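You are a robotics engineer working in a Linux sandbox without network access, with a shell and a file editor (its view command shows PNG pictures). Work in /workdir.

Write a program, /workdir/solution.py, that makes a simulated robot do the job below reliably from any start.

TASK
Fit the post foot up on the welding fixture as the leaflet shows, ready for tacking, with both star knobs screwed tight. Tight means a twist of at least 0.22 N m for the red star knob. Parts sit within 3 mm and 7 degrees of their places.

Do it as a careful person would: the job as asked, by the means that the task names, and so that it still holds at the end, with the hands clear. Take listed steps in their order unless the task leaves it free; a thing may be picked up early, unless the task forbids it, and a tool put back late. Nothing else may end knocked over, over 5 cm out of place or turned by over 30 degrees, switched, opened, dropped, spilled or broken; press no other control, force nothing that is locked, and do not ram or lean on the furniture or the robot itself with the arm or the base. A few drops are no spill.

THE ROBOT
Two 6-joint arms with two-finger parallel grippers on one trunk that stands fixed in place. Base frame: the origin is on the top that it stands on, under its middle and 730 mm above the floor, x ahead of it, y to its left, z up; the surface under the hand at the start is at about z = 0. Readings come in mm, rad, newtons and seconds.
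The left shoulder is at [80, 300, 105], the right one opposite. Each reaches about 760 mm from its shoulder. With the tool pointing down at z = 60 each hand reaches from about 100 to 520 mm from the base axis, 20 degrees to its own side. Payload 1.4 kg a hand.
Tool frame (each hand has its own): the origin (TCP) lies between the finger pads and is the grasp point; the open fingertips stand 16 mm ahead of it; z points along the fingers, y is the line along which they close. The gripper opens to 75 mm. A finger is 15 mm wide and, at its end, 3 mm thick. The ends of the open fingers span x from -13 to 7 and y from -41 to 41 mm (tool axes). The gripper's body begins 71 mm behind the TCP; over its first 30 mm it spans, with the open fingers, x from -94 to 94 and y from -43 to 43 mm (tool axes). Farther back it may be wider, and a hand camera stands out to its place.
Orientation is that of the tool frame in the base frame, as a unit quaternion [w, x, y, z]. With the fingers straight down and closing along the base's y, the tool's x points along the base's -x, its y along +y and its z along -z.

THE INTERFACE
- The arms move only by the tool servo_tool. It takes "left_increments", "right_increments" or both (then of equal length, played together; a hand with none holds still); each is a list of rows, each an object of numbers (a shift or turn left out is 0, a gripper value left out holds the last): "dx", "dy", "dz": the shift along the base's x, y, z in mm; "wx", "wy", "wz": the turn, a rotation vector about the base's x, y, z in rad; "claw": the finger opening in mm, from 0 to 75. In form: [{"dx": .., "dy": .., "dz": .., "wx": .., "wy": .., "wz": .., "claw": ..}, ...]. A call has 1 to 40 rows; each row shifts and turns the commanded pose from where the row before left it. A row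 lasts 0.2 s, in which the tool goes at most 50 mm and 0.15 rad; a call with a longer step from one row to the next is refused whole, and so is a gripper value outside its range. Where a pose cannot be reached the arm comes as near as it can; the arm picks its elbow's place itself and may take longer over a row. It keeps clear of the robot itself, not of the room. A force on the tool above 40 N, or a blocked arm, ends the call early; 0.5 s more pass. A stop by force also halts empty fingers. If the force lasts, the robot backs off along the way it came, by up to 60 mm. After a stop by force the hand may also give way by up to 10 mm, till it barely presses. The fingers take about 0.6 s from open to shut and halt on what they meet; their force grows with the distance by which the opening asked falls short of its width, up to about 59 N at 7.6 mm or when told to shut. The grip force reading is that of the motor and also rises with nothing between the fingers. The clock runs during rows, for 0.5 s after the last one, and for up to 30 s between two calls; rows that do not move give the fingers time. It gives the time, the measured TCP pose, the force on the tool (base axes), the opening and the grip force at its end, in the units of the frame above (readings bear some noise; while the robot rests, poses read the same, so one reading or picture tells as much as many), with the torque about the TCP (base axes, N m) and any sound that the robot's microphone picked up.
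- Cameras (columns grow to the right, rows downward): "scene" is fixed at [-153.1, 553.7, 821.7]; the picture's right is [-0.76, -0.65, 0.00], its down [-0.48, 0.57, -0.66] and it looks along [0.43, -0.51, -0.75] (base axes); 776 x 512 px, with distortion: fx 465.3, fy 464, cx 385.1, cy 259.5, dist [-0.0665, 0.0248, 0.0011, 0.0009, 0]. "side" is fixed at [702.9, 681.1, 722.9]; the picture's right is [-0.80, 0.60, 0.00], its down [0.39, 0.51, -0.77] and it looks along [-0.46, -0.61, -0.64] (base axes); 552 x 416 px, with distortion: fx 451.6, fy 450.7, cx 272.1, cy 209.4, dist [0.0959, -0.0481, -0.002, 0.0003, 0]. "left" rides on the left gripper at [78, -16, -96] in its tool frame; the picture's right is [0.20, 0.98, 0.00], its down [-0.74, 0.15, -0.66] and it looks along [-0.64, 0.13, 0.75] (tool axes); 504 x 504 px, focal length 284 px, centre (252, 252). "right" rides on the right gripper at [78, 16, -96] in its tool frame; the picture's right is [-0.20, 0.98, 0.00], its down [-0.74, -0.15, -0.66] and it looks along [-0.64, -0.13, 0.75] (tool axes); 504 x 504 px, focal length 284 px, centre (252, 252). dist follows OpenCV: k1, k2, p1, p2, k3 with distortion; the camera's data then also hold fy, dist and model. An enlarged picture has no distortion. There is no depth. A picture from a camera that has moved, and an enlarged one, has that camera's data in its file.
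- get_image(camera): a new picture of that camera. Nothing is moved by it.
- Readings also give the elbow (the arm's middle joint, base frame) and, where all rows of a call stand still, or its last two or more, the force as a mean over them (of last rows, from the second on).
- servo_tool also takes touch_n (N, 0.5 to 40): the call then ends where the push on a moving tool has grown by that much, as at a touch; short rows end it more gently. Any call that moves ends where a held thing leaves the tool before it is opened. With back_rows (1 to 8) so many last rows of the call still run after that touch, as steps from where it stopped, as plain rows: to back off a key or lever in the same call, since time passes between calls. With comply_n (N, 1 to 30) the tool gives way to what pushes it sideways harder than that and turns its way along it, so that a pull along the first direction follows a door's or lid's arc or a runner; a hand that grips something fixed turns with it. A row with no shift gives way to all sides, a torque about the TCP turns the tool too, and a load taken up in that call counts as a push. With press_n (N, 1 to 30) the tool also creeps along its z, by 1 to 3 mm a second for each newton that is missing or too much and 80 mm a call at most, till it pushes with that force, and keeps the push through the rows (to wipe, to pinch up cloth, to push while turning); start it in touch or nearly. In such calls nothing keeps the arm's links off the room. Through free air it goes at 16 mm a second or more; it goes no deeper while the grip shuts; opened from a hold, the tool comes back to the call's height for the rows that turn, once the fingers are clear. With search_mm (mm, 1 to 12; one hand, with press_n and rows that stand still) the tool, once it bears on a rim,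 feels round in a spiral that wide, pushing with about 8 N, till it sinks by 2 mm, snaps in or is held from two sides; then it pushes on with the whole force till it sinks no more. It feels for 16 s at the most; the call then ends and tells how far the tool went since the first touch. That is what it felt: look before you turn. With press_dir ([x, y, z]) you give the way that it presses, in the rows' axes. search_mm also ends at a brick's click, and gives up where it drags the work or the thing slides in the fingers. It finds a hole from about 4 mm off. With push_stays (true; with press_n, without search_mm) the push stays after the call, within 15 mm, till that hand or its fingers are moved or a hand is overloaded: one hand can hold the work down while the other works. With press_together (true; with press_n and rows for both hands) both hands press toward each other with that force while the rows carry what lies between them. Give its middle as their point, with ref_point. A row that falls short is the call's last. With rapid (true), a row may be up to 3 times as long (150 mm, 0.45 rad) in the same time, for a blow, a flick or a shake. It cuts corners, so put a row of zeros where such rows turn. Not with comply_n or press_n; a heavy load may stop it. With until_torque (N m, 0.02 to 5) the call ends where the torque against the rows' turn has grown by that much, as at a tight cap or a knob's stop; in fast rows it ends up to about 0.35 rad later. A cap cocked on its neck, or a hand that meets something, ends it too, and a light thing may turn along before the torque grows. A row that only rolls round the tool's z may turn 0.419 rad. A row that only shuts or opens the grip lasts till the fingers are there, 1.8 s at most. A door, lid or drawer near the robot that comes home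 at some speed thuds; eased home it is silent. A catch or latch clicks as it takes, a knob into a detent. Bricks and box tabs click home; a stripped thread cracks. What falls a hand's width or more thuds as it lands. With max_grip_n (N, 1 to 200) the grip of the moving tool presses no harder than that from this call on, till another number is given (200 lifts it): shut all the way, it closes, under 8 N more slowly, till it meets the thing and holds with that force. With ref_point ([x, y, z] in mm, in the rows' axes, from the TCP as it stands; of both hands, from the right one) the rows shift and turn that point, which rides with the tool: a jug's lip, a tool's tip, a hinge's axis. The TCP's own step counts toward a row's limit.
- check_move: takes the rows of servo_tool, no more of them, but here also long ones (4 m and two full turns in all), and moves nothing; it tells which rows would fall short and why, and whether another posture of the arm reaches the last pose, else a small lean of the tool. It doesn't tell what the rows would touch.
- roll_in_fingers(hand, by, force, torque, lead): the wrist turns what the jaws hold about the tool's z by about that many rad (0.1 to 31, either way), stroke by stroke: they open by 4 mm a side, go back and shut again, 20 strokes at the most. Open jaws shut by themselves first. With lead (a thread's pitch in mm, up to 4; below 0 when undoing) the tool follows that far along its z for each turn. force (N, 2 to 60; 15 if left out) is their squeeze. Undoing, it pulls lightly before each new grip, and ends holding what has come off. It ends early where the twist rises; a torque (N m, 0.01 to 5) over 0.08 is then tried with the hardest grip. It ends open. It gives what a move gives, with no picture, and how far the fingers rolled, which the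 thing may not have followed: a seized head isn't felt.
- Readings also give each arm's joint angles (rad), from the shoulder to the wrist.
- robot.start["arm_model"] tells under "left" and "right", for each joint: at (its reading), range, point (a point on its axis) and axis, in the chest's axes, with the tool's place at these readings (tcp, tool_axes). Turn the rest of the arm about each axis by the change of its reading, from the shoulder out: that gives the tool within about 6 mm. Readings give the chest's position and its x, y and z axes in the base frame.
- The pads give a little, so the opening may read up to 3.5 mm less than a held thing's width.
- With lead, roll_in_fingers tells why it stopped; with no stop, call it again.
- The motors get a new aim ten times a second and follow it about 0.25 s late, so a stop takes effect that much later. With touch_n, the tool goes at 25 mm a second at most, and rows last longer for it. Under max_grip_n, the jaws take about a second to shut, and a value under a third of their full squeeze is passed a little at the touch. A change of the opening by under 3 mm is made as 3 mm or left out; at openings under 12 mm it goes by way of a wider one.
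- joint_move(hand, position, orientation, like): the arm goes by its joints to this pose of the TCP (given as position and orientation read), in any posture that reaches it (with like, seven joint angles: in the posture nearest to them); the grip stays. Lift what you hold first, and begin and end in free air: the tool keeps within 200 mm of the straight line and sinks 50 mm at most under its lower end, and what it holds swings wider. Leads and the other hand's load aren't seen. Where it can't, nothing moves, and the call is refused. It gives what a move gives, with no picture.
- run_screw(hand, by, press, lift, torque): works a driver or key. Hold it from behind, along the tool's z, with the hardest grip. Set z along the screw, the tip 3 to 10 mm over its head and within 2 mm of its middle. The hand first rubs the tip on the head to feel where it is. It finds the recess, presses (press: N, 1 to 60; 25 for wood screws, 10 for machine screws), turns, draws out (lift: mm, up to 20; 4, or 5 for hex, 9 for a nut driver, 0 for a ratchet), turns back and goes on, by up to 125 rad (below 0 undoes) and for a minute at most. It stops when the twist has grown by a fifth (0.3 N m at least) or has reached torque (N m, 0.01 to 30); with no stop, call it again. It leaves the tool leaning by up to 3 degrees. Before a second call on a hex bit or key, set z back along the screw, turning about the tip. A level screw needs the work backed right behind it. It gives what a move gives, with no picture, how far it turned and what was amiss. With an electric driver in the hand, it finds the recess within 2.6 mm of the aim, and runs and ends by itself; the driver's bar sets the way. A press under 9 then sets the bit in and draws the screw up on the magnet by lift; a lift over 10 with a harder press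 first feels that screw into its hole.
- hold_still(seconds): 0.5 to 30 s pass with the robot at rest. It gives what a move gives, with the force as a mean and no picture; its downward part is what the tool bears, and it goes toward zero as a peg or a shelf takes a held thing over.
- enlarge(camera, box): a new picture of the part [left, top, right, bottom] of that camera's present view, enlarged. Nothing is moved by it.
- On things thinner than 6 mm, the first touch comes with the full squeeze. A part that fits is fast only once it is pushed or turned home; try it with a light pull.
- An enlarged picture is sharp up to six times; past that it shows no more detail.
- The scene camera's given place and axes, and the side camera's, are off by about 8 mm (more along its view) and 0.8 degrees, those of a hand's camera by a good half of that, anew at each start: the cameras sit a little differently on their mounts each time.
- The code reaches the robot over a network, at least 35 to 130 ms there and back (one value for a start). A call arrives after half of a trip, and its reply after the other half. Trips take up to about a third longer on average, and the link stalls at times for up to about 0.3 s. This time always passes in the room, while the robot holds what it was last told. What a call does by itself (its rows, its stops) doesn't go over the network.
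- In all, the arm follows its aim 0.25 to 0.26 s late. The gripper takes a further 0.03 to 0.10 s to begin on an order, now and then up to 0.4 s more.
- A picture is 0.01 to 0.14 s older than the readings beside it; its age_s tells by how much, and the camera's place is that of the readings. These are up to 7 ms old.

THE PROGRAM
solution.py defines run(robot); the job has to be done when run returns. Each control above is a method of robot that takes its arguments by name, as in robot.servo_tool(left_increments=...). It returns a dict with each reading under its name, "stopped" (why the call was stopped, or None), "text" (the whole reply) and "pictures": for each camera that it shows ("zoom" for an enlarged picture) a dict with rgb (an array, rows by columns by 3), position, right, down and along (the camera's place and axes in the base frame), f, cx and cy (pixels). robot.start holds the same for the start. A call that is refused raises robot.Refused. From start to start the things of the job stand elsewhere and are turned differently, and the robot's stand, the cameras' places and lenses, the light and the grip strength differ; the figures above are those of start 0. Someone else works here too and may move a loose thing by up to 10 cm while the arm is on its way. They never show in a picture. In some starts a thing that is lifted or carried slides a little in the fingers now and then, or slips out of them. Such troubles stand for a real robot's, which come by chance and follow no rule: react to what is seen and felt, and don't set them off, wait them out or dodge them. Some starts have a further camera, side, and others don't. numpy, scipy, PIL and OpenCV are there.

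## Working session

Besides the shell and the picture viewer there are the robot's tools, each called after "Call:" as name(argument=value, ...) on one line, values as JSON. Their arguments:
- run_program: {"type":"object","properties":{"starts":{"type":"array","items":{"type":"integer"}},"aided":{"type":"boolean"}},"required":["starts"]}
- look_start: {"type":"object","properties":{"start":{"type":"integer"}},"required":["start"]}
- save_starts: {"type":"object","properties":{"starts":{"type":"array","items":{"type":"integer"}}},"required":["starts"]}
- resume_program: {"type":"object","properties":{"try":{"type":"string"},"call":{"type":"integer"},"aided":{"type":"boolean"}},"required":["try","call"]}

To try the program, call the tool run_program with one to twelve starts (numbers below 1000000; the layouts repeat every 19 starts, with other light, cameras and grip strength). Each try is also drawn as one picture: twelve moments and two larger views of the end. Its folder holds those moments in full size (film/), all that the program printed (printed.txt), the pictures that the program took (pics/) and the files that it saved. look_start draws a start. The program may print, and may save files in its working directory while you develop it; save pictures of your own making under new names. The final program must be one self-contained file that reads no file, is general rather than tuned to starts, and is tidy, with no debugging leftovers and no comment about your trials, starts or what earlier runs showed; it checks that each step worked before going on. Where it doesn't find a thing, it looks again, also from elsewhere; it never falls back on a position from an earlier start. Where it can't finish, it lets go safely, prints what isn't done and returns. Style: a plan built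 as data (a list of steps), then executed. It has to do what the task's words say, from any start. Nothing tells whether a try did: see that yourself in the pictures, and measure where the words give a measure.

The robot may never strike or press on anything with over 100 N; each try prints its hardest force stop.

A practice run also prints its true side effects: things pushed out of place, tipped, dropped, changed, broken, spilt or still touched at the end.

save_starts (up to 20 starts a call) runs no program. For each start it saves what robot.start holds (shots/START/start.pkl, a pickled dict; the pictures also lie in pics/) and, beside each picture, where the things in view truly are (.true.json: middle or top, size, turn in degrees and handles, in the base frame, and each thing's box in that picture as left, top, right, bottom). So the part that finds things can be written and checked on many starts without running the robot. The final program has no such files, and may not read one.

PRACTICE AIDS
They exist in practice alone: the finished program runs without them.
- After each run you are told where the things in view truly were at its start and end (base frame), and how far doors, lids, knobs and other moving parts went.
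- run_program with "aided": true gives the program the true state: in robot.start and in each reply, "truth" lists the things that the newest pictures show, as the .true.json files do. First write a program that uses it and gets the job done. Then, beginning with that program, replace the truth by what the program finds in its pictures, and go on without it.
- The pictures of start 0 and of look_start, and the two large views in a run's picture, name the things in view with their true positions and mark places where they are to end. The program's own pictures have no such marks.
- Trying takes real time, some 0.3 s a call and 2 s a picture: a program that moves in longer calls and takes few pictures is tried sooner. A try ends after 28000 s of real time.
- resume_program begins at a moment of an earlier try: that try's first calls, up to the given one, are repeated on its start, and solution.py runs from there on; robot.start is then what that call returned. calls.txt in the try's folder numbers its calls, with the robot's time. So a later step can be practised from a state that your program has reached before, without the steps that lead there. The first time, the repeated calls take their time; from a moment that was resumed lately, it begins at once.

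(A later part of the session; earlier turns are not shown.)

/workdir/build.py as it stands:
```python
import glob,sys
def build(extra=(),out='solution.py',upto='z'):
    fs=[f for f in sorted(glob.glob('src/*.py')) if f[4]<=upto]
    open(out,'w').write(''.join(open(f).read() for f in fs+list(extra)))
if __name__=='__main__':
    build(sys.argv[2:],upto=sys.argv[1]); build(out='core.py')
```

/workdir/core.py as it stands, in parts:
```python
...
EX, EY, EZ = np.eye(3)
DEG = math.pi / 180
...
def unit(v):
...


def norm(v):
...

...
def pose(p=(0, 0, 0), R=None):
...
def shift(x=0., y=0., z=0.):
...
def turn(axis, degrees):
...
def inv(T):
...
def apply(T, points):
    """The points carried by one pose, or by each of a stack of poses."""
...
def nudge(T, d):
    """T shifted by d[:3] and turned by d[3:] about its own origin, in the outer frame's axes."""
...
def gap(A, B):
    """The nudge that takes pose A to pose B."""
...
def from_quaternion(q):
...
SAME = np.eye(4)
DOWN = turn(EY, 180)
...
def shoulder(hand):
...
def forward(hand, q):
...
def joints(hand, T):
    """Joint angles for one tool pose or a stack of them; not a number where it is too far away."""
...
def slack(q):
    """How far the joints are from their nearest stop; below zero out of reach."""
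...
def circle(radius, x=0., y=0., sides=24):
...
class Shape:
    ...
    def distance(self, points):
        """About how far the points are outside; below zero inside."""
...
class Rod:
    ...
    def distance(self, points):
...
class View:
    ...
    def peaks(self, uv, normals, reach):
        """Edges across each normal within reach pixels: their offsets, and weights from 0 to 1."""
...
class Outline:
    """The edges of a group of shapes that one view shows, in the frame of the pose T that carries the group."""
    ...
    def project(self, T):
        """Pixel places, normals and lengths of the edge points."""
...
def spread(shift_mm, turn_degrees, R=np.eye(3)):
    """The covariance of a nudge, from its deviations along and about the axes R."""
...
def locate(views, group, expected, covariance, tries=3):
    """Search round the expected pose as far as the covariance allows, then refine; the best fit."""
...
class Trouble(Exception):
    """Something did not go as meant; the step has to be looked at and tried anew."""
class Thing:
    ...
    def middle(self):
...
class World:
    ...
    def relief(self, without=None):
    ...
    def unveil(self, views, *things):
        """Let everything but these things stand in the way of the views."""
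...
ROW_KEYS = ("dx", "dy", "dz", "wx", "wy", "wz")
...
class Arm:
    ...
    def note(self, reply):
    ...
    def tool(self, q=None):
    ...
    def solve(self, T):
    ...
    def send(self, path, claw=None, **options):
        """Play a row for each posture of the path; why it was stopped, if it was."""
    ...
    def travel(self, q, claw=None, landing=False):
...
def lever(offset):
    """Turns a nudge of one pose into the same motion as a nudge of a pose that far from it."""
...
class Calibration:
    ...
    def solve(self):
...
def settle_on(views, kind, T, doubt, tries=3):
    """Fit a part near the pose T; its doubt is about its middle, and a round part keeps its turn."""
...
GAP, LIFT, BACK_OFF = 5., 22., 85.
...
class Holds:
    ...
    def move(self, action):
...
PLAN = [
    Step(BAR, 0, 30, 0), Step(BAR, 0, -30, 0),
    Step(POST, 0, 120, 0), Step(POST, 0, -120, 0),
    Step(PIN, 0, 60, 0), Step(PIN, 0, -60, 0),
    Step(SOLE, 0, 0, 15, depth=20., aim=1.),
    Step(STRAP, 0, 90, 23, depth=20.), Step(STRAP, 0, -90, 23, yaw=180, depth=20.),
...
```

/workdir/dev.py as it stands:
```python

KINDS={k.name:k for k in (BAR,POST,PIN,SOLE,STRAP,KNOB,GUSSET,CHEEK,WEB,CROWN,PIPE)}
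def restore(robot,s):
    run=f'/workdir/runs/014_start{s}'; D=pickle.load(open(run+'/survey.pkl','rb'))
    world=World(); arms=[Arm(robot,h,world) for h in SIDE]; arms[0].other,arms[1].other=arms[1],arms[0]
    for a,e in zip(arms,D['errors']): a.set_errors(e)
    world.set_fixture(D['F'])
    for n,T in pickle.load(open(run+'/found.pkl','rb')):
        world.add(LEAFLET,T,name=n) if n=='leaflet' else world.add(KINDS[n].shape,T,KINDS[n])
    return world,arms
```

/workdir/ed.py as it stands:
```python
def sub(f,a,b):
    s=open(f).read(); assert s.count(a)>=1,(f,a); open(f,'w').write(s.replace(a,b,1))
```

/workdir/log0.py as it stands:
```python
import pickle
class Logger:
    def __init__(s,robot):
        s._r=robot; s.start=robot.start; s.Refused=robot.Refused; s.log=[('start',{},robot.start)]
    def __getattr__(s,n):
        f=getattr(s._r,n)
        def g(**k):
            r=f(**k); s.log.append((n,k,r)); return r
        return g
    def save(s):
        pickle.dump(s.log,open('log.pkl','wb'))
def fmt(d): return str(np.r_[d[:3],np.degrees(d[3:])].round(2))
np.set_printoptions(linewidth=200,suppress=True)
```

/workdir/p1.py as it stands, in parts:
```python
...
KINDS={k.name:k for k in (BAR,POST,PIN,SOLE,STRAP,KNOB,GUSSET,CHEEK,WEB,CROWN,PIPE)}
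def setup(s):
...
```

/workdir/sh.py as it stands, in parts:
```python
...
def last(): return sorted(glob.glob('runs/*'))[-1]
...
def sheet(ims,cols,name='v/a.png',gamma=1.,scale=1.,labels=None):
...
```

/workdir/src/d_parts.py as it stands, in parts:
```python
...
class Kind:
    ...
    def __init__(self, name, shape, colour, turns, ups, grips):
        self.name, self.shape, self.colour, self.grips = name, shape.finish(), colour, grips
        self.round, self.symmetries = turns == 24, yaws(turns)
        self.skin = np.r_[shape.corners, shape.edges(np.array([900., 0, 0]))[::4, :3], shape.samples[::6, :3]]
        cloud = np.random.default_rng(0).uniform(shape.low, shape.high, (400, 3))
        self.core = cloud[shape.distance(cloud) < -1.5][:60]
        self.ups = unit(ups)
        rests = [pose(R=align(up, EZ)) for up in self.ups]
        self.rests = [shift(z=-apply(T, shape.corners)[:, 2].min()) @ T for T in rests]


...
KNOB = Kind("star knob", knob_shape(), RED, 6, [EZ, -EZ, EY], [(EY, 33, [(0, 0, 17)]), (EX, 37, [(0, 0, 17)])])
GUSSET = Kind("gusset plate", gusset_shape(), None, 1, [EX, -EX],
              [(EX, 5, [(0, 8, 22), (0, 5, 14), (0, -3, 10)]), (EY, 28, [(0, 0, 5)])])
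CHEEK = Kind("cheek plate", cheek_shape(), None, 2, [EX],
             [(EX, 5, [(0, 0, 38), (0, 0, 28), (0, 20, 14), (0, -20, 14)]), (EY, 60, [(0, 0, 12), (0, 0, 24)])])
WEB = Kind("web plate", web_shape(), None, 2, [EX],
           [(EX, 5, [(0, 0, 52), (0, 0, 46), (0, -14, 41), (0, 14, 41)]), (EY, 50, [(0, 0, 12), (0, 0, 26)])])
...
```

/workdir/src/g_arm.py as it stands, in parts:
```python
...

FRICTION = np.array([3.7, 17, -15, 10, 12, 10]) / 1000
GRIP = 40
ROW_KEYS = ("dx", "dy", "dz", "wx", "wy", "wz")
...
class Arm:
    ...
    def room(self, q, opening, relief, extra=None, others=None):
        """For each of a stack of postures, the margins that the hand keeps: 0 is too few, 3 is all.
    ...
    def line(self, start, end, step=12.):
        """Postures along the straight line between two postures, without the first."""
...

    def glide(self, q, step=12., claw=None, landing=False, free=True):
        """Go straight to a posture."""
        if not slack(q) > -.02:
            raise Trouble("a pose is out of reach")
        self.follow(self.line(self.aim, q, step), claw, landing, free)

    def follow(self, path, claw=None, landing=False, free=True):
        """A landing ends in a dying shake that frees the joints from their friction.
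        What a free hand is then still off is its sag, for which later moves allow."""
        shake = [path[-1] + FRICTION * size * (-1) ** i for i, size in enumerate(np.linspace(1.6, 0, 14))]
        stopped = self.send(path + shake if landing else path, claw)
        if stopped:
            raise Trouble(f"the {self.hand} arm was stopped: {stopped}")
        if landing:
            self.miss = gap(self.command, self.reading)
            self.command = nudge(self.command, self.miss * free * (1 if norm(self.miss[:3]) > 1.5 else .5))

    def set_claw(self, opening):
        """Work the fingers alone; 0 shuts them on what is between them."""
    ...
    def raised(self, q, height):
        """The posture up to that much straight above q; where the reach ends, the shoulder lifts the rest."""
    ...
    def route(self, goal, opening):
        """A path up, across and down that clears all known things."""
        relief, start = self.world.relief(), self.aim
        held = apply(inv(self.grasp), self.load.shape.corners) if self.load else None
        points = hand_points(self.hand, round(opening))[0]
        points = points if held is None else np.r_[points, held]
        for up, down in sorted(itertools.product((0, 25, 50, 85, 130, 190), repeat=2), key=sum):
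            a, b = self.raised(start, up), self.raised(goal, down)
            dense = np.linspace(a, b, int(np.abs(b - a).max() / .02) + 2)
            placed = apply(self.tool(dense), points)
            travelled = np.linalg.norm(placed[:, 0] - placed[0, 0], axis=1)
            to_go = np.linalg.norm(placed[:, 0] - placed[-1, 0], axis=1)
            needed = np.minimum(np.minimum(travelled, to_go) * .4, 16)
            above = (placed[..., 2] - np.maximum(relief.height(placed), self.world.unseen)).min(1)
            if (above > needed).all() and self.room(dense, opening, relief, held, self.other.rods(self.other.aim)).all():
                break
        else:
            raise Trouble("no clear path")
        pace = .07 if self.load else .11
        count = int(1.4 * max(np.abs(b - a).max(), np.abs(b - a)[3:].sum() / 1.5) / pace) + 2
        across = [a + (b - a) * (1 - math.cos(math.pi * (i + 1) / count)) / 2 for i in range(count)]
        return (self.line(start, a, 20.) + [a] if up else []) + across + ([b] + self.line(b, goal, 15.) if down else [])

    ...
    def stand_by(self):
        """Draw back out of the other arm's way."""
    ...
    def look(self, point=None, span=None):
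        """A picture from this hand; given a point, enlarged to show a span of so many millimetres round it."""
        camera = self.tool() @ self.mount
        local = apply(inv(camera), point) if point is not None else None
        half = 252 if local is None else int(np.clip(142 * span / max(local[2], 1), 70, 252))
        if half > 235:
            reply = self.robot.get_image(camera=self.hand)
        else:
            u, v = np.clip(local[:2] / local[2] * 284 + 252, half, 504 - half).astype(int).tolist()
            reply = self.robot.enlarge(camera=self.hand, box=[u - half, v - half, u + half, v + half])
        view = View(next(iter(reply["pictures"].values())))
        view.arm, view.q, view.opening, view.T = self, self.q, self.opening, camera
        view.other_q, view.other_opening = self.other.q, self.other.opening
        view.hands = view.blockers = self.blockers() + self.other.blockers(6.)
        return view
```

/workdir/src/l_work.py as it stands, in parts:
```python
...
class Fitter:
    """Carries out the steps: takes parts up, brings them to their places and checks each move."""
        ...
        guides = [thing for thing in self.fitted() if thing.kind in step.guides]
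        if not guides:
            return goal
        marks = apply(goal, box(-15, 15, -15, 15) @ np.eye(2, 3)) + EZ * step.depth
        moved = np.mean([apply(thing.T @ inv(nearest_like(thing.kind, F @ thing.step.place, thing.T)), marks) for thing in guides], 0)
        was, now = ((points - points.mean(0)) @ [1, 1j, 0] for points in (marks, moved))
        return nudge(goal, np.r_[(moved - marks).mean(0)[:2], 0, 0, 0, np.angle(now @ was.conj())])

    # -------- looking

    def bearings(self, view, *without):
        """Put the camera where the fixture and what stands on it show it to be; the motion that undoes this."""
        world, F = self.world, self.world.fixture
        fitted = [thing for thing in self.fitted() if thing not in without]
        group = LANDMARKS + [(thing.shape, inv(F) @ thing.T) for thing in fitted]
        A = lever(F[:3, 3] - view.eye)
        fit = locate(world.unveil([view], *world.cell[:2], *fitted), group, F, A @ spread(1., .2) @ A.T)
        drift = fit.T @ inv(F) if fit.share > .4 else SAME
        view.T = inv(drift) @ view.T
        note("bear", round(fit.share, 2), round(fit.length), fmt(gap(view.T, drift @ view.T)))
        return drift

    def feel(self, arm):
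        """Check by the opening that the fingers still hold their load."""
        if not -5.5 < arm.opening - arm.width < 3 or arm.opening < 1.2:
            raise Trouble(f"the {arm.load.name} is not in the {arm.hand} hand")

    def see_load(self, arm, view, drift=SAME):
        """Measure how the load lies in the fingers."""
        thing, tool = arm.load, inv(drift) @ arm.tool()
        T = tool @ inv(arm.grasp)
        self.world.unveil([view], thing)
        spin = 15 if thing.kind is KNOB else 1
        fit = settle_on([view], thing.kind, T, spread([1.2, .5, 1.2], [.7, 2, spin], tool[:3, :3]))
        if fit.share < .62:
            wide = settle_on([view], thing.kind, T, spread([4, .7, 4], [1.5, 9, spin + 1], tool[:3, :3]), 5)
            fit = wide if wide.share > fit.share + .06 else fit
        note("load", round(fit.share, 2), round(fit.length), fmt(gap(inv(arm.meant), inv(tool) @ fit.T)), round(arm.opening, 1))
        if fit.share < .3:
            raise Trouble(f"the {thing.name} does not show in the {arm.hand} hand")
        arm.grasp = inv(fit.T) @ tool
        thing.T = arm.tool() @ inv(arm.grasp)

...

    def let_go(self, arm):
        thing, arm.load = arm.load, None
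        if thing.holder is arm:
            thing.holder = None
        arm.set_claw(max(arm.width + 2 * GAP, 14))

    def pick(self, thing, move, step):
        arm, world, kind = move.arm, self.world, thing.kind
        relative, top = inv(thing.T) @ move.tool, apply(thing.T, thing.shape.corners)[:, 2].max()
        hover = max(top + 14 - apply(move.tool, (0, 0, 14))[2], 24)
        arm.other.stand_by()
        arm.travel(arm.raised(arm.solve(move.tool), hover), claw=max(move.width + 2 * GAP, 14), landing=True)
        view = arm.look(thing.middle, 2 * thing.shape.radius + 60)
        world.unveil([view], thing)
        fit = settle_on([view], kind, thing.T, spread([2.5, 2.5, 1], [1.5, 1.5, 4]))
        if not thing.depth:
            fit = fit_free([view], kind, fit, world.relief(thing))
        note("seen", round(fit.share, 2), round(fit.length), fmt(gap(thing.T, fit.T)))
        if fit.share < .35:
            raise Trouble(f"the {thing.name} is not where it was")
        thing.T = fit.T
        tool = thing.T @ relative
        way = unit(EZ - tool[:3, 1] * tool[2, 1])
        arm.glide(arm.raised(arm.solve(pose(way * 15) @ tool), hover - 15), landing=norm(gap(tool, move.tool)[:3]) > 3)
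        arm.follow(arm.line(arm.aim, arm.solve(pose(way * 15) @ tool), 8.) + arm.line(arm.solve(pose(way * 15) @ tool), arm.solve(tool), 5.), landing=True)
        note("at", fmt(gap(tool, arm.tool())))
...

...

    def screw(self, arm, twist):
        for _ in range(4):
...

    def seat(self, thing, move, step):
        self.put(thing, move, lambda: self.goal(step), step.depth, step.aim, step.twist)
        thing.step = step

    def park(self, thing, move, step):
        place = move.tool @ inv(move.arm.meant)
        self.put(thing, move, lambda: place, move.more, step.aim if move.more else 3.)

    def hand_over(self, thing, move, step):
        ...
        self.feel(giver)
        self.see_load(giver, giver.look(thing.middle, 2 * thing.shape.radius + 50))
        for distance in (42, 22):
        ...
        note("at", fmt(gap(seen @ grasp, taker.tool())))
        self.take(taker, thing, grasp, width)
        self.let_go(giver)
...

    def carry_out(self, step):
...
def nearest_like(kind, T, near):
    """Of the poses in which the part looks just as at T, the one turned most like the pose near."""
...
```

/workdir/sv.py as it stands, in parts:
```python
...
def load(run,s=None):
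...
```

View /workdir/v/a.png

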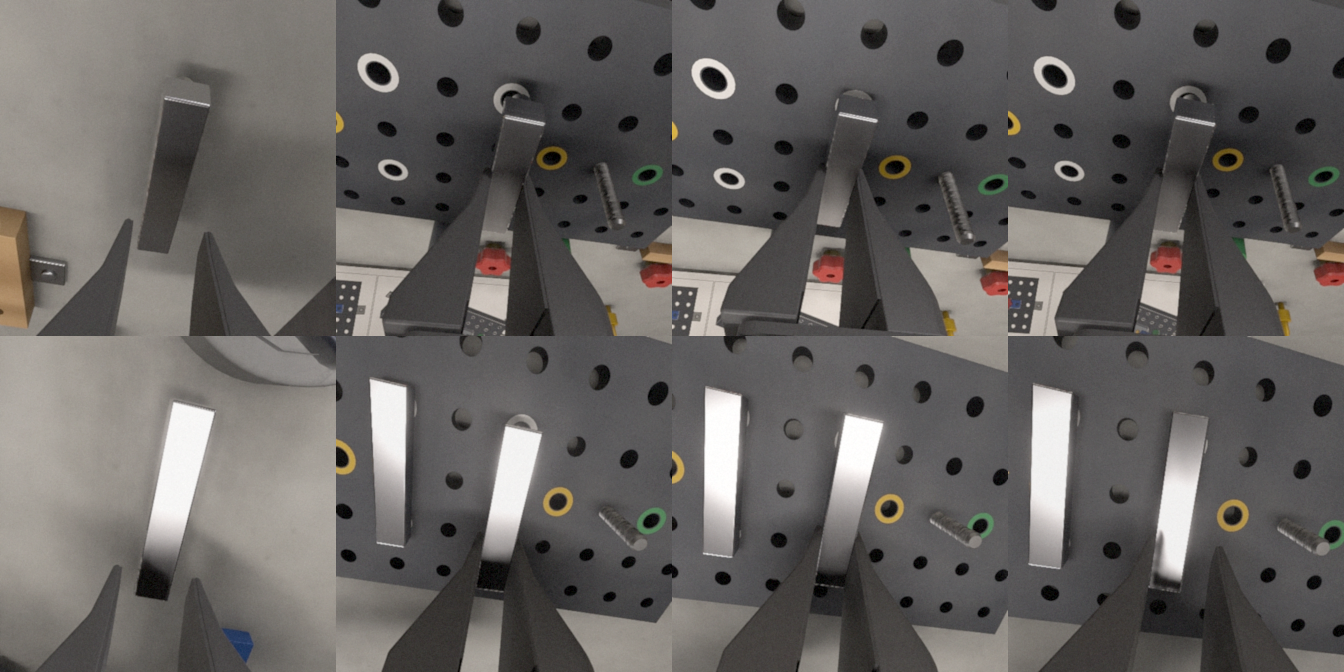

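```bash
cd /workdir && cat > an2.py <<'EOF'
from dbg import *
def trace(run,hand,lo=0,hi=999,cmd0=None):
    L=pickle.load(open(run+'/log.pkl','rb')); rd=lambda r:pose(r[hand+'_position'],from_quaternion(r[hand+'_orientation']))
    C=rd(L[0][2]); t=L[0][2]['clock']
    for i,(n,k,r) in enumerate(L):
        rows=k.get(hand+'_increments')
        if rows:
            q0=joints(hand,C)
            for x in rows: C=nudge(C,np.array([x.get(c,0) for c in ROW_KEYS]))
            if lo<=i<=hi: print(i,len(rows),'t',round(r['clock']-t,1),'dq',((joints(hand,C)-q0)*1000).round(),'err',((joints(hand,rd(r))-joints(hand,C))*1000).round(),gap(C,rd(r))[:3].round(1),round(r[hand+'_gripper_width']))
        t=r.get('clock',t)
if __name__=='__main__': trace(sys.argv[1],sys.argv[2],int(sys.argv[3]),int(sys.argv[4]))
EOF
python3 an2.py runs/017_start0 left 0 60; python3 - <<'EOF'
import pickle
L=pickle.load(open('/workdir/runs/017_start0/log.pkl','rb')); print(L[13][2]['text']); print(L[13][1]['left_increments'][:6])
EOF
```

```text
2 27 t 6.0 dq [ 649.  152.  392. -340.  109.  631.] err [  5. -15. -15.   7.  14.   4.] [3.4 1.6 6.1] 26
4 1 t 1.2 dq [-11.  22.  11. -11. -16. -25.] err [ 11. -31. -23.  13.  28.  19.] [ 5.6  2.6 10.7] 26
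5 20 t 4.6 dq [   1.   32.   76. -108.    0.    1.] err [ 13. -17. -17.  10.  28.  17.] [4.5 2.  6.5] 26
6 2 t 1.4 dq [0. 0. 0. 0. 0. 0.] err [ 11. -18. -16.   9.  27.  13.] [4.6 1.9 6.5] 16
7 4 t 1.4 dq [ -5. -31. -68.  98.  -7.  -7.] err [ 10.  -8.  14. -15.  29.  12.] [ 1.6 -2.  -2.4] 16
8 40 t 8.7 dq [-1661.   815. -1209.   403.  -176. -1598.] err [  6. -22.  10.  -5. -12.  12.] [2.7 4.1 5.7] 16
9 18 t 4.2 dq [  -2.   -5.  207. -202.   -0.   -2.] err [  1. -15.   7.   2. -24.   5.] [2.4 4.1 3.7] 16
11 17 t 4.3 dq [ 24.  67. -82.  56.  60.  25.] err [ -2. -21.  11.  -8. -36.  -3.] [4.  3.1 4.4] 16
13 17 t 4.2 dq [-13. -63.  95. -78. -35. -13.] err [  1.  12.   1. -11. -26.   4.] [ 4.9  1.7 -5.7] 16
15 17 t 4.3 dq [-18. -40.  11.   1. -36. -11.] err [  0.  13.   1.  -5. -25.   2.] [ 3.6  2.3 -5.8] 16
17 15 t 3.9 dq [ -0.  -7.  10. -11.  -3.  -0.] err [  2.  10.   5.   0. -22.   4.] [ 2.5  4.2 -5.5] 16
19 18 t 4.4 dq [ 32.  70. -96.  77.  73.  18.] err [ -4. -17.  13.  -7. -35.  -5.] [2.6 3.3 2.4] 16
20 19 t 4.4 dq [  6.  31.  13. -17.  13.   9.] err [ -4. -22.  -4.  10. -32.  -3.] [2.5 2.6 8.7] 16
21 16 t 3.8 dq [  0.  -3. -24.  26.   0.   0.] err [ -2. -21.  15. -10. -29.   1.] [2.7 2.9 3.6] 16
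23 18 t 4.5 dq [ -19.  -73.  109. -100.  -51.  -12.] err [ -0.  -6.  10.  -6. -24.   4.] [ 2.5  3.4 -0.8] 16
25 15 t 3.8 dq [ -7.  -6.  -6.   4. -10.  -4.] err [  2.  -3.  14.  -4. -20.   3.] [ 1.6  4.7 -2.6] 16
27 15 t 3.8 dq [ -6.  -8.   1.  -4. -11.  -5.] err [  1.   6.   9.   0. -22.   3.] [ 1.4  4.6 -5.3] 16
29 19 t 4.7 dq [  37.   70. -102.   93.   87.   23.] err [ -2. -16.   9.  -5. -36.  -6.] [3.6 3.3 3. ] 16
31 18 t 4.5 dq [-29. -56. 105. -91. -66. -13.] err [  1.  -2.   2.   2. -24.   3.] [ 3.   3.4 -0.1] 16
32 16 t 3.8 dq [ -4. -11.  32. -34. -12.  -9.] err [  2.   3.  10. -11. -23.   1.] [ 3.5  3.  -4.3] 16
33 16 t 3.8 dq [ -0.   5.  31. -37.  -0.  -0.] err [  1.  -6.   5.  -2. -24.  -1.] [3.3 3.1 0.6] 16
34 2 t 1.2 dq [0. 0. 0. 0. 0. 0.] err [  1.  -6.   4.  -2. -24.  -1.] [3.3 3.1 0.7] 26
35 5 t 1.6 dq [   1.  -12. -101.  113.    0.    1.] err [  2.   7.  17. -17. -24.   1.] [ 3.6  3.3 -7.4] 26
37 33 t 7.5 dq [-180. -531.  812. -154.  296. -621.] err [ -0.  -6. -33.  42. -39.  -5.] [5.7 2.2 6.5] 26
39 1 t 1.0 dq [ 26.  29.  22. -25.  48.  28.] err [-12. -25. -38.  51. -59. -25.] [ 5.8  1.7 10.3] 26
40 19 t 4.4 dq [  -2.   40.   62. -102.    0.   -2.] err [ -4.  -9. -26.  41. -40.  -9.] [4.4 2.3 4.8] 26
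41 2 t 1.6 dq [0. 0. 0. 0. 0. 0.] err [ -4.  -9. -26.  41. -40.  -9.] [4.5 2.3 4.8] 16
42 4 t 1.4 dq [  6. -41. -60.  97.   0.   5.] err [ -8.  13.  -7.  21. -41. -12.] [ 1.8  5.3 -4.8] 16
43 40 t 8.7 dq [ -80.  260. -663.  404. -209. 1636.] err [ 19. -44.  31. -25.  13. -18.] [1.7 3.  4.8] 16
44 40 t 8.6 dq [ -89.  269. -149. -210. -235. 1783.] err [ 26.  -1. -49.  66.  61.   7.] [-0.   4.8  8. ] 16
45 15 t 3.6 dq [ -1.   6.  40. -46.  -0.  -1.] err [ 26.   3. -34.  45.  56.  13.] [1.3 3.5 3.3] 16
47 20 t 4.8 dq [ -31.  -33.  102. -124. -113.  -20.] err [ 22.  19. -28.  38.  65.  20.] [-0.9  2.1 -6.9] 16
49 17 t 4.2 dq [ -3. -39.  32. -35. -24. -22.] err [ 26.  24. -26.  46.  67.  20.] [ -0.6   4.7 -10.1] 16
51 15 t 3.8 dq [ -5. -12.  10. -19.  -5.  -5.] err [ 26.  21. -23.  44.  66.  20.] [-0.1  5.  -9.9] 16
53 17 t 4.2 dq [ -2.   4.  25. -34.  -4.  -2.] err [ 25.  16. -22.  44.  66.  19.] [-0.4  4.9 -8.1] 16
54 17 t 4.0 dq [ -1.  10.  26. -36.  -0.  -1.] err [ 23.   4. -30.  48.  58.  17.] [ 0.6  2.9 -0.3] 16
55 2 t 1.1 dq [0. 0. 0. 0. 0. 0.] err [ 23.   5. -32.  49.  53.  15.] [1.1 3.2 0.1] 26
56 6 t 1.9 dq [  1. -25. -84. 109.   0.   2.] err [ 23.  24. -16.  25.  52.  16.] [  1.3   3.1 -11.1] 26
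clock: 378.7
left_position: [305.0, -33.3, 53.5]
left_orientation: [0.06, -0.056, 0.997, -0.005]
left_contact_force: [1.9, -2.7, -1.7]
left_moment: [-0.04, 0.02, -0.03]
left_gripper_width: 15.7
left_finger_force: 36.6
left_joint angles: [0.883, 0.592, 0.0, 1.325, 1.147, 1.66, 0.993]
left_elbow: [166.0, 171.2, 324.0]
right_position: [241.6, -323.9, 183.5]
right_orientation: [0.15, 0.07, 0.986, -0.004]
right_contact_force: [1.0, -0.6, -0.1]
right_moment: [0.03, 0.02, -0.01]
right_gripper_width: 8.4
right_finger_force: 0.1
right_joint angles: [-0.145, -0.412, 0.0, 1.902, 1.349, 1.557, -0.002]
right_elbow: [-25.0, -287.9, 346.9]
left joints allow a turn about the tool's z of: [3.142, -1.047]
chest position: [0.1, -0.1, 105.0]
chest axes: [[1.0, 0.0, 0.0], [0.0, 1.0, 0.0], [0.0, 0.0, 1.0]]
[{'dx': -0.6, 'dy': 0.7, 'dz': 0.1, 'wx': -0.005, 'wy': -0.019, 'wz': 0.001}, {'dx': -0.6, 'dy': 0.7, 'dz': 0.1, 'wx': -0.005, 'wy': -0.019, 'wz': 0.0}, {'dx': -0.5, 'dy': 0.7, 'dz': 0.1, 'wx': -0.005, 'wy': -0.019, 'wz': 0.001}, {'dx': 0.1, 'dy': -0.9, 'dz': -4.2, 'wx': 0.005, 'wy': 0.027, 'wz': -0.012}, {'dx': -0.3, 'dy': 1.7, 'dz': 8.2, 'wx': -0.01, 'wy': -0.051, 'wz': 0.023}, {'dx': 0.3, 'dy': -1.6, 'dz': -7.6, 'wx': 0.009, 'wy': 0.047, 'wz': -0.021}]
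```

```bash
cd /workdir && cat > x6.py <<'EOF'

def run(robot):
    robot=Logger(robot); world,arms=restore(robot,0); arm=arms[0]; arm.note(robot.start); rng=np.random.default_rng(0); out=[]
    B=np.array([3.7,17,-15,14,12,10])/1000
    def shake(q,a,b,n,hold): return [q+B*s*(-1)**i for i,s in enumerate(np.linspace(a,b,n)) for _ in range(hold)]+[q]
    V={'static':lambda q:[q],'1.6x14':lambda q:shake(q,1.6,0,14,1),'2.2x14':lambda q:shake(q,2.2,.3,14,1),'3x14':lambda q:shake(q,3,.5,14,1),'3x24':lambda q:shake(q,3,.5,24,1),'1.5x10h2':lambda q:shake(q,1.5,.3,10,2),'2x10h2':lambda q:shake(q,2,.3,10,2)}
    for r,z,tilt in ((200,120,0),(320,110,0),(410,95,10),(500,110,35)):
        q=arm.solve(pose(shoulder('left'))@turn(EZ,-20)@shift(r,0,z)@turn(EY,-tilt)@DOWN); arm.travel(q)
        for name,f in V.items():
            E=[]
            for k in range(6):
                d=np.array([(1,1,1,1,1,1),(1,1,-1,-1,1,-1),(1,-1,1,-1,-1,1)][k//2])*(-1)**k*.05
                arm.send([q+d,q+d,q+d*.6,q+d*.3]+f(q)); E.append(np.r_[(arm.q-q)*1000,gap(arm.tool(q),arm.tool())[:3]])
            E=np.array(E); out.append((r,name,E))
    pickle.dump(out,open('out.pkl','wb'))
EOF
python3 build.py z log0.py dev.py x6.py
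```

```text
(no output)
```

Call:
resume_program(try="014_start0", call=96, aided=true)

```text
start 0: the program ran to its end; ended at 1141 s after 172 calls; force stops 0; side effects: none; picture: runs/018_start0/film.png
truly, at the start (base frame, mm): slotted sole plate middle [420.0, -320.0, 18.0], turned -90.0 degrees; crown plate middle [420.0, -460.0, 17.0], turned -90.0 degrees; socket pipe middle [402.0, -62.0, 43.0], turned -85.0 degrees; rest bar middle [190.0, 440.0, 14.0], turned -87.0 degrees; locating pin middle [576.0, 173.0, 24.0], turned -176.0 degrees; heel post middle [397.0, 32.0, 21.0], turned 91.0 degrees; clamp strap middle [485.0, 299.0, 6.0], turned -63.0 degrees; gusset plate middle [272.0, -479.0, 31.0], turned -90.0 degrees; cheek plate middle [272.0, -330.0, 40.0], turned -90.0 degrees; web plate middle [272.0, -408.0, 36.0], turned -90.0 degrees; rest bar middle [99.0, 24.0, 14.0], turned 115.0 degrees; locating pin middle [150.0, 321.0, 24.0], turned 100.0 degrees; heel post middle [364.0, 427.0, 21.0], turned 104.0 degrees; clamp strap middle [163.0, 111.0, 6.0], turned -154.0 degrees; gusset plate middle [328.0, -479.0, 31.0], turned -90.0 degrees; cheek plate middle [328.0, -330.0, 40.0], turned -90.0 degrees
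truly, at the end (base frame, mm): slotted sole plate middle [420.0, -320.0, 18.0], turned -90.0 degrees; crown plate middle [420.0, -460.0, 17.0], turned -90.0 degrees; socket pipe middle [402.0, -62.0, 43.0], turned -85.0 degrees; rest bar middle [190.0, 440.0, 14.0], turned -87.0 degrees; locating pin middle [576.0, 173.0, 24.0], turned -176.0 degrees; heel post middle [397.0, 32.0, 21.0], turned 91.0 degrees; clamp strap middle [485.0, 299.0, 6.0], turned -63.0 degrees; gusset plate middle [272.0, -479.0, 31.0], turned -90.0 degrees; cheek plate middle [272.0, -330.0, 40.0], turned -90.0 degrees; web plate middle [272.0, -408.0, 36.0], turned -90.0 degrees; rest bar middle [99.0, 24.0, 14.0], turned 115.0 degrees; locating pin middle [150.0, 321.0, 24.0], turned 100.0 degrees; heel post middle [364.0, 427.0, 21.0], turned 104.0 degrees; clamp strap middle [163.0, 111.0, 6.0], turned -154.0 degrees; gusset plate middle [328.0, -479.0, 31.0], turned -90.0 degrees; cheek plate middle [328.0, -330.0, 40.0], turned -90.0 degrees
```

```bash
cd /workdir && python3 - <<'EOF'
from dbg import *
for r,name,E in pickle.load(open(last()+'/out.pkl','rb')): print(r,name.ljust(9),'sd',E[:,:6].std(0).round(1),E[:,6:].std(0).round(2),'mean',E[:,:6].mean(0).round())
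EOF
```

```text
200 static    sd [ 6.2 13.  12.5 11.  13.  13.7] [4.11 3.08 2.68] mean [  8. -18. -10.  -2.  -4.  11.]
200 1.6x14    sd [1.4 2.9 5.3 2.5 7.3 5. ] [1.49 1.46 0.8 ] mean [ 10. -16. -11.  -2.  -2.  12.]
200 2.2x14    sd [1.8 2.5 3.7 1.7 5.  2.6] [0.48 1.02 0.87] mean [ 11. -15. -14.   0.  -0.  13.]
200 3x14      sd [1.9 1.6 1.  1.1 3.3 2.4] [0.3  0.63 0.11] mean [ 11. -14. -14.   1.  -1.  11.]
200 3x24      sd [1.5 1.6 1.8 1.1 1.3 1.7] [0.41 0.52 0.28] mean [ 11. -13. -14.   2.  -0.  12.]
200 1.5x10h2  sd [2.4 1.6 2.5 1.  1.8 1.8] [0.56 0.44 0.36] mean [ 10. -14. -13.   1.  -2.  10.]
200 2x10h2    sd [1.9 2.7 3.1 2.4 0.9 2.9] [0.78 0.56 0.68] mean [  9. -15. -13.   1.  -4.   9.]
320 static    sd [ 6.6 20.6 15.5 10.3 15.1 12. ] [4.03 2.76 6.01] mean [  7. -13.  -5.  -8.  -4.   6.]
320 1.6x14    sd [ 3.  10.4  5.7  2.9  7.8  6.4] [1.36 1.74 3.09] mean [  8. -12.  -6.  -7.  -4.   5.]
320 2.2x14    sd [1.8 8.3 3.9 2.5 4.6 5.2] [0.64 0.93 1.92] mean [ 7. -9. -7. -5. -5.  4.]
320 3x14      sd [1.3 2.9 1.8 1.2 2.5 2.6] [0.32 0.35 0.66] mean [ 7. -6. -9. -3. -3.  3.]
320 3x24      sd [1.  2.7 3.4 1.3 1.5 2.2] [0.65 0.36 0.45] mean [ 8. -7. -9. -2. -3.  1.]
320 1.5x10h2  sd [0.4 3.4 2.4 1.4 1.4 0.9] [0.5  0.15 0.86] mean [ 7. -9. -9. -2. -4.  2.]
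320 2x10h2    sd [1.8 1.3 3.8 2.  1.3 1.6] [0.8  0.54 0.86] mean [  5. -10.  -8.  -2.  -7.   1.]
410 static    sd [ 5.6 22.8 17.1 14.3 14.4 15.1] [4.14 3.62 8.22] mean [  3. -11.  -1. -10.  -7.  -2.]
410 1.6x14    sd [ 1.6 13.4  2.   3.5  6.1  5.1] [0.91 1.07 4.92] mean [ 5. -8. -4. -8. -6. -1.]
410 2.2x14    sd [2.2 9.9 4.8 1.6 5.6 3.3] [0.82 1.06 4.  ] mean [ 5. -8.  0. -8. -7. -2.]
410 3x14      sd [1.6 6.  3.4 2.1 2.9 3.1] [0.42 0.58 1.93] mean [ 5. -6. -2. -6. -7. -3.]
410 3x24      sd [1.8 4.1 2.  1.9 0.8 2.4] [0.48 0.74 1.61] mean [  4.  -6.  -1.  -8. -10.  -4.]
410 1.5x10h2  sd [1.1 3.8 3.3 2.3 2.3 1.1] [0.35 0.13 0.95] mean [ 4. -3. -5. -6. -9. -6.]
410 2x10h2    sd [1.4 2.1 3.6 2.1 1.  1.8] [0.49 0.5  0.91] mean [  4.  -8.  -3.  -6. -10.  -7.]
500 static    sd [ 4.8 25.  18.  16.5 14.6 13.4] [ 5.15  3.69 11.86] mean [  4.  -8.   5. -14.  -7.  -7.]
500 1.6x14    sd [ 2.5 14.3  4.6  4.7  6.2  5.1] [1.44 1.52 6.86] mean [  3.  -5.   5. -15.  -7.  -8.]
500 2.2x14    sd [ 2.4 12.8  2.7  5.7  5.6  3.6] [1.47 1.2  6.71] mean [  5.  -8.   6. -16.  -6.  -8.]
500 3x14      sd [0.7 6.5 3.5 3.9 3.9 2.2] [0.59 0.38 2.56] mean [  5.  -3.   7. -17.  -5.  -7.]
500 3x24      sd [1.3 6.2 2.6 2.4 3.  1.1] [0.46 0.41 3.64] mean [  5.  -7.   7. -17.  -6.  -7.]
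500 1.5x10h2  sd [1.5 5.1 2.6 2.7 1.3 1.2] [0.29 0.8  2.47] mean [  6.  -8.   7. -18.  -3.  -5.]
500 2x10h2    sd [1.6 4.1 4.7 4.2 2.1 1.4] [0.59 0.64 1.32] mean [  6. -10.   9. -17.  -5.  -6.]
```

```bash
cd /workdir
python3 - <<'EOF'
from ed import sub
sub('src/g_arm.py','FRICTION = np.array([3.7, 17, -15, 10, 12, 10]) / 1000\n','')
sub('src/g_arm.py','''        shake = [path[-1] + FRICTION * size * (-1) ** i for i, size in enumerate(np.linspace(1.6, 0, 14))]
        stopped = self.send(path + shake if landing else path, claw)
''','''        stopped = self.send(path + self.shake(path[-1]) if landing else path, claw)
''')
sub('src/g_arm.py','''    def glide(self,''','''    def shake(self, q, swings=8):
        """A dying swing round a posture, from just over the joints' friction to under it."""
        reach = norm(forward(self.hand, q)[:2, 3] - shoulder(self.hand)[:2]) * (1 + .7 * (self.load.kind.mass if self.load else 0))
        friction = (np.array([5.5, 8, -9, 9, 14, 13.5]) + reach * np.array([0, .036, -.02, .014, 0, 0])) / 1000
        return [q + friction * size * (-1) ** i for i, size in enumerate(np.linspace(1.25, .5, swings)) for _ in range(2)] + [q]

    def glide(self,''')
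sub('src/g_arm.py','pace = .07 if self.load else .11','pace = .1 if self.load else .14')
sub('src/g_arm.py','''    # -------- looking
''','''    # -------- looking

    def watch(self, point):
        """From now on, rest with the camera turned to this point."""
        turns = np.array([(0, 0, 0, a, b, c) for a in range(-30, 11, 10) for b in range(-30, 31, 10) for c in range(-110, 111, 10)])
        q = self.rest + turns * DEG
        sight = unit(apply(np.linalg.inv(self.tool(q) @ self.mount), [point])[:, 0])
        cost = np.linalg.norm(sight - unit([0, -.42, 1]), axis=1) + np.abs(turns) @ [0, 0, 0, .002, .004, .0005]
        self.rest = q[np.argmin(cost + 9 * (slack(q) < .1))]
''')
sub('src/g_arm.py','np.clip(142 * span / max(local[2], 1), 70, 252)','np.clip(142 * span / max(local[2], 1), 45, 252)')
sub('src/d_parts.py','''        self.core = cloud[shape.distance(cloud) < -1.5][:60]
''','''        self.core = cloud[shape.distance(cloud) < -1.5][:60]
        self.mass = 7.8e-6 * np.prod(shape.high - shape.low) * np.mean(shape.distance(cloud) < 0)
''')
s=open('src/l_work.py').read()
a=s.index('    def see_load('); b=s.index('    def let_go(')
s=s[:a]+'''    def see_load(self, arm, views, drift=SAME):
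        """Measure how the load lies in the fingers; one view alone can only trim what is known."""
        thing, tool = arm.load, inv(drift) @ arm.tool()
        T, axes, spin = tool @ inv(arm.grasp), tool[:3, :3], 15 if thing.kind is KNOB else .8
        self.world.unveil(views, thing)
        if len(views) == 1:
            fit = settle_on(views, thing.kind, T, spread([.15, .3, .15], [.15, .15, .3], axes))
        else:
            fit = settle_on(views, thing.kind, T, spread([1.2, .5, 1.2], [.7, 1, spin], axes))
            wide = settle_on(views, thing.kind, T, spread([4, .7, 4], [1.5, 9, spin + 1], axes), 5)
            fit = wide if wide.share > fit.share + .05 else fit
        note("load", round(fit.share, 2), round(fit.length), fmt(gap(inv(arm.grasp), inv(tool) @ fit.T)))
        keep(views, [(thing.shape, fit.T)])
        if fit.share < .3:
            raise Trouble(f"the {thing.name} does not show in the {arm.hand} hand")
        arm.grasp = inv(fit.T) @ tool
        thing.T = arm.tool() @ inv(arm.grasp)

    def both_views(self, arm, point, span, *without):
        """Pictures of a place on the fixture from this hand and from the resting one, and this hand's drift."""
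        views = [arm.look(point, span), arm.other.look(point, span + 30)]
        drift, _ = [self.bearings(view, *without) for view in views]
        return views, drift

    # -------- moves

    def take(self, arm, thing, T, grasp, width):
        """Shut the fingers on a part at the pose T; they square it up and bring it to their middle."""
        off = gap(inv(grasp), inv(arm.tool()) @ T) @ lever(apply(inv(grasp), (0, 0, 0)) * -1).T
        arm.set_claw(0)
        note("grip", round(arm.opening - width, 1), fmt(off))
        if not -5.5 < arm.opening - width < 3 or arm.opening < 1.2:
            raise Trouble(f"the {arm.hand} hand missed the {thing.name}")
        arm.load, arm.meant, arm.width, thing.holder = thing, grasp, width, arm
        arm.grasp = grasp @ inv(nudge(SAME, off * [1, 0, 1, 0, 1, 0]))

'''+s[b:]
a=s.index('        arm.glide(arm.raised(arm.solve(pose(way'); b=s.index('    def screw(')
s=s[:a]+'''        near = arm.solve(pose(way * 15) @ tool)
        if norm(gap(tool, move.tool)[:2]) > 3:
            arm.glide(arm.raised(near, hover - 15), landing=True)
        arm.follow(arm.line(arm.aim, near, 8.) + arm.line(near, arm.solve(tool), 6.), landing=True)
        if norm(arm.miss[:3]) > 2.2:
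            arm.glide(arm.solve(tool), landing=True, free=False)
        self.take(arm, thing, thing.T, move.grasp, move.width)
        arm.glide(arm.solve(shift(z=max(LIFT, thing.depth + 6)) @ tool), 6., landing=kind.mass > .3)
        thing.depth = 0.
        self.feel(arm)

    def lower(self, arm, goal, depth, aim):
        """Aim the load at the goal by both hands' cameras and slide it down until it has entered; the hand's drift."""
        thing, shape = arm.load, arm.load.shape
        heights = apply(goal, shape.corners)[:, 2]
        feet, spot = shape.corners[heights < heights.min() + .2], apply(goal, shape.middle) + EZ * depth

        def posture(height, drift=SAME):
            return arm.solve(drift @ shift(z=height) @ goal @ arm.grasp)

        def misses():
            return apply(inv(drift) @ thing.T, feet) - apply(shift(z=depth) @ goal, feet)

        arm.other.stand_by()
        arm.travel(posture(depth + 8), landing=True)
        for attempt in range(5):
            self.feel(arm)
            views, drift = self.both_views(arm, spot, 2 * shape.radius + 80)
            self.see_load(arm, views, drift)
            for look in range(3):
                note("off", misses().mean(0).round(2), np.abs(misses()[:, :2]).max().round(2))
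                if np.linalg.norm(misses()[:, :2], axis=1).max() < aim * (1 + look / 2):
                    break
                arm.glide(posture(depth + 4, drift), 5., landing=True)
                if aim < .5:
                    view = arm.look(spot, 2 * shape.radius + 80)
                    drift = self.bearings(view)
                    self.see_load(arm, [view], drift)
            arm.glide(posture(max(depth - 5, -2), drift), 4., landing=True, free=False)
            note("in", misses().mean(0).round(1), arm.force)
            if misses()[:, 2].mean() < (-2.2 if depth else 1.5):
                return drift
            arm.glide(posture(depth + 5, drift), 5., landing=True)
        raise Trouble(f"the {thing.name} would not go in")

    def put(self, thing, move, goal, depth, aim, twist=0.):
        arm = move.arm
        goal = nearest_like(thing.kind, goal, move.tool @ inv(arm.meant))
        drift = self.lower(arm, goal, depth, aim)
        if depth and not twist:
            arm.glide(arm.solve(drift @ shift(z=-3) @ goal @ arm.grasp), 6., landing=True, free=False)
        note("down", round((inv(drift) @ thing.T)[2, 3] - goal[2, 3], 1), arm.force)
        if twist:
            self.screw(arm, twist)
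        self.let_go(arm)
        thing.T, thing.depth = goal, depth
        arm.glide(arm.raised(arm.aim, 35), 7.)
        views, _ = self.both_views(arm, thing.middle, 2 * thing.shape.radius + 80, thing)
        fit = settle_on(self.world.unveil(views, thing), thing.kind, goal, spread([1, 1, 2], [2, 2, 15 if thing.kind is KNOB else 1.5]))
        off = gap(goal, fit.T)
        note("sits", round(fit.share, 2), fmt(off))
        keep(views, [(thing.shape, fit.T)])
        if fit.share < .35 or norm(off[:3]) > 2.5 or norm(off[3:5]) > 5 * DEG:
            raise Trouble(f"the {thing.name} does not sit in its place")
        thing.T = settle_on(views, thing.kind, nudge(goal, off * [1, 1, 0, 0, 0, 1]), spread([.5, .5, .03], [.05, .05, 1])).T

'''+s[b:]
s=s.replace('lambda: self.goal(step)','self.goal(step)').replace('''        place = move.tool @ inv(move.arm.meant)
        self.put(thing, move, lambda: place,''','''        self.put(thing, move, move.tool @ inv(move.arm.meant),''')
s=s.replace("self.see_load(giver, giver.look(thing.middle, 2 * thing.shape.radius + 50))","self.see_load(giver, [giver.look(thing.middle, 2 * thing.shape.radius + 50)])").replace("self.take(taker, thing, grasp, width)","self.take(taker, thing, seen, grasp, width)")
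s=s.replace('''        note("bear", round(fit.share, 2), round(fit.length), fmt(gap(view.T, drift @ view.T)))
''','''        note("bear", round(fit.share, 2), round(fit.length))
''').replace('''        fit = locate(world.unveil([view], *world.cell[:2], *fitted), group, F, A @ spread(1., .2) @ A.T)''','''        fit = locate(world.unveil([view], *world.cell[:2], *fitted), group, F, A @ spread(1.2, .3) @ A.T)''')
s=s.replace("apply(inv(grasp), (0, 0, 0)) * -1","-inv(grasp)[:3, 3]")
s=s.replace('''        note("seen", round(fit.share, 2), round(fit.length), fmt(gap(thing.T, fit.T)))
''','''        note("seen", round(fit.share, 2), round(fit.length), fmt(gap(thing.T, fit.T)))
        keep([view], [(thing.shape, fit.T)])
''')
open('src/l_work.py','w').write(s)
EOF
cat > devlog.py <<'EOF'

import pickle
NOTES=open('notes.txt','w'); KEPT=[]
def note(*a): print(*a,end='; ',file=NOTES,flush=True)
def fmt(d): return '['+' '.join(f'{x:.1f}' for x in np.r_[d[:3],np.degrees(d[3:])])+']'
def keep(views,items):
    for v in views:
        im=(255*(v.rgb/255.)**.7).astype(np.uint8)
        for shape,T in items:
            o=Outline(v,[(shape,SAME)],T,5000)
            if len(o.points):
                uv,n,l=o.project(T); off,w=v.peaks(uv,n,2); hit=(w*np.exp(-.5*(off/1.2)**2)).max(1)
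                for p,h in zip(uv,hit): cv2.circle(im,tuple(int(x) for x in np.round(p*16)),12,(0,255,0) if h>.4 else (255,0,255),-1,cv2.LINE_AA,4)
        cv2.imwrite(f'fit{len(KEPT):03d}.jpg',im[:,:,::-1]); note(f'#{len(KEPT)}')
        KEPT.append(dict(jpg=cv2.imencode('.png',v.rgb)[1],f=v.f,c=v.centre,T=v.T,hand=v.arm.hand,q=v.q,oq=v.other_q,op=v.opening,oop=v.other_opening,
             things=[(t.name,t.T,t.holder and t.holder.hand) for t in v.arm.world.things],item=[(next((t.name for t in v.arm.world.things if t.shape is s),None),T) for s,T in items],errors=(v.arm.errors,v.arm.other.errors)))
class Logger:
    def __init__(s,robot):
        s._r=robot; s.start=robot.start; s.Refused=robot.Refused; s.log=[('start',{},{k:v for k,v in robot.start.items() if k!='pictures'})]
    def __getattr__(s,n):
        f=getattr(s._r,n)
        def g(**k):
            r=f(**k); s.log.append((n,k,{a:b for a,b in r.items() if a!='pictures'}))
            if r.get('stopped'): note('STOP',r['stopped'])
            return r
        return g
    def save(s):
        pickle.dump(s.log,open('log.pkl','wb')); pickle.dump(KEPT,open('kept.pkl','wb'))
np.set_printoptions(linewidth=200,suppress=True)
EOF
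cat > x5.py <<'EOF'

def run(robot):
    robot=Logger(robot); world,arms=restore(robot,START); F=Fitter(arms,world,None); world.unseen=60
    for a in arms: a.note(robot.start); a.watch(apply(world.fixture,(0,0,40)))
    for t in world.things:
        if t.kind in (CHEEK,WEB,GUSSET): t.depth=12.
    try:
        for step in PLAN[:UPTO]: note('\n@',len(robot.log)); F.carry_out(step)
    except Trouble as t: print('TROUBLE',t)
    finally: robot.save()
START=0; UPTO=10
EOF
cat > fs.py <<'EOF'
from sh import *
run=sys.argv[1] if sys.argv[1]!='-' else last(); ids=eval(sys.argv[2]); sz=int(sys.argv[3]) if len(sys.argv)>3 else 336
sheet([cv2.resize(cv2.imread(f'{run}/fit{i:03d}.jpg')[:,:,::-1],(sz,sz),interpolation=cv2.INTER_AREA) for i in ids],min(len(ids),1344//sz),labels=list(ids))
EOF
python3 build.py z devlog.py dev.py x5.py; python3 - <<'EOF'
from p1 import *
for s in (0,3,9):
    w,arms=setup(s)
    for a in arms:
        P=apply(w.fixture,(0,0,40)); a.watch(P); C=a.tool(a.rest)@a.mount; l=apply(inv(C),P); print(s,a.hand,np.degrees(a.rest).round(),a.tool(a.rest)[:3,3].round(),C[:3,3].round(),(l/l[2]).round(2),l[2].round(),a.room(a.rest[None],75,w.relief()))
print({k.name:round(k.mass,3) for k in KINDS.values()})
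EOF
```

```text
0 left [  8. -24. 108.  76.  30. 110.] [315. 281. 215.] [302. 398. 266.] [-0.09  0.03  1.  ] 503.0 [3]
0 right [ -8. -24. 108.  76. -30.  30.] [ 254. -225.  218.] [ 162. -214.  303.] [ 0.14 -0.8   1.  ] 245.0 [3]
3 left [  8. -24. 108.  76.  20. -10.] [242. 261. 195.] [138. 250. 272.] [-0.03 -0.68  1.  ] 200.0 [3]
3 right [  -8.  -24.  108.   76.  -30. -110.] [ 302. -284.  210.] [ 279. -404.  252.] [0.2  0.11 1.  ] 607.0 [3]
9 left [  8. -24. 108.  76.  30. 110.] [315. 282. 220.] [289. 396. 263.] [-0.17  0.06  1.  ] 594.0 [3]
9 right [ -8. -24. 108.  76. -30.  10.] [ 246. -243.  209.] [ 143. -251.  286.] [-0.01 -0.48  1.  ] 256.0 [3]
{'rest bar': np.float64(0.16), 'heel post': np.float64(0.06), 'locating pin': np.float64(0.05), 'sole plate': np.float64(0.499), 'clamp strap': np.float64(0.124), 'star knob': np.float64(0.095), 'gusset plate': np.float64(0.029), 'cheek plate': np.float64(0.112), 'web plate': np.float64(0.091), 'crown plate': np.float64(0.164), 'socket pipe': np.float64(0.227)}
```

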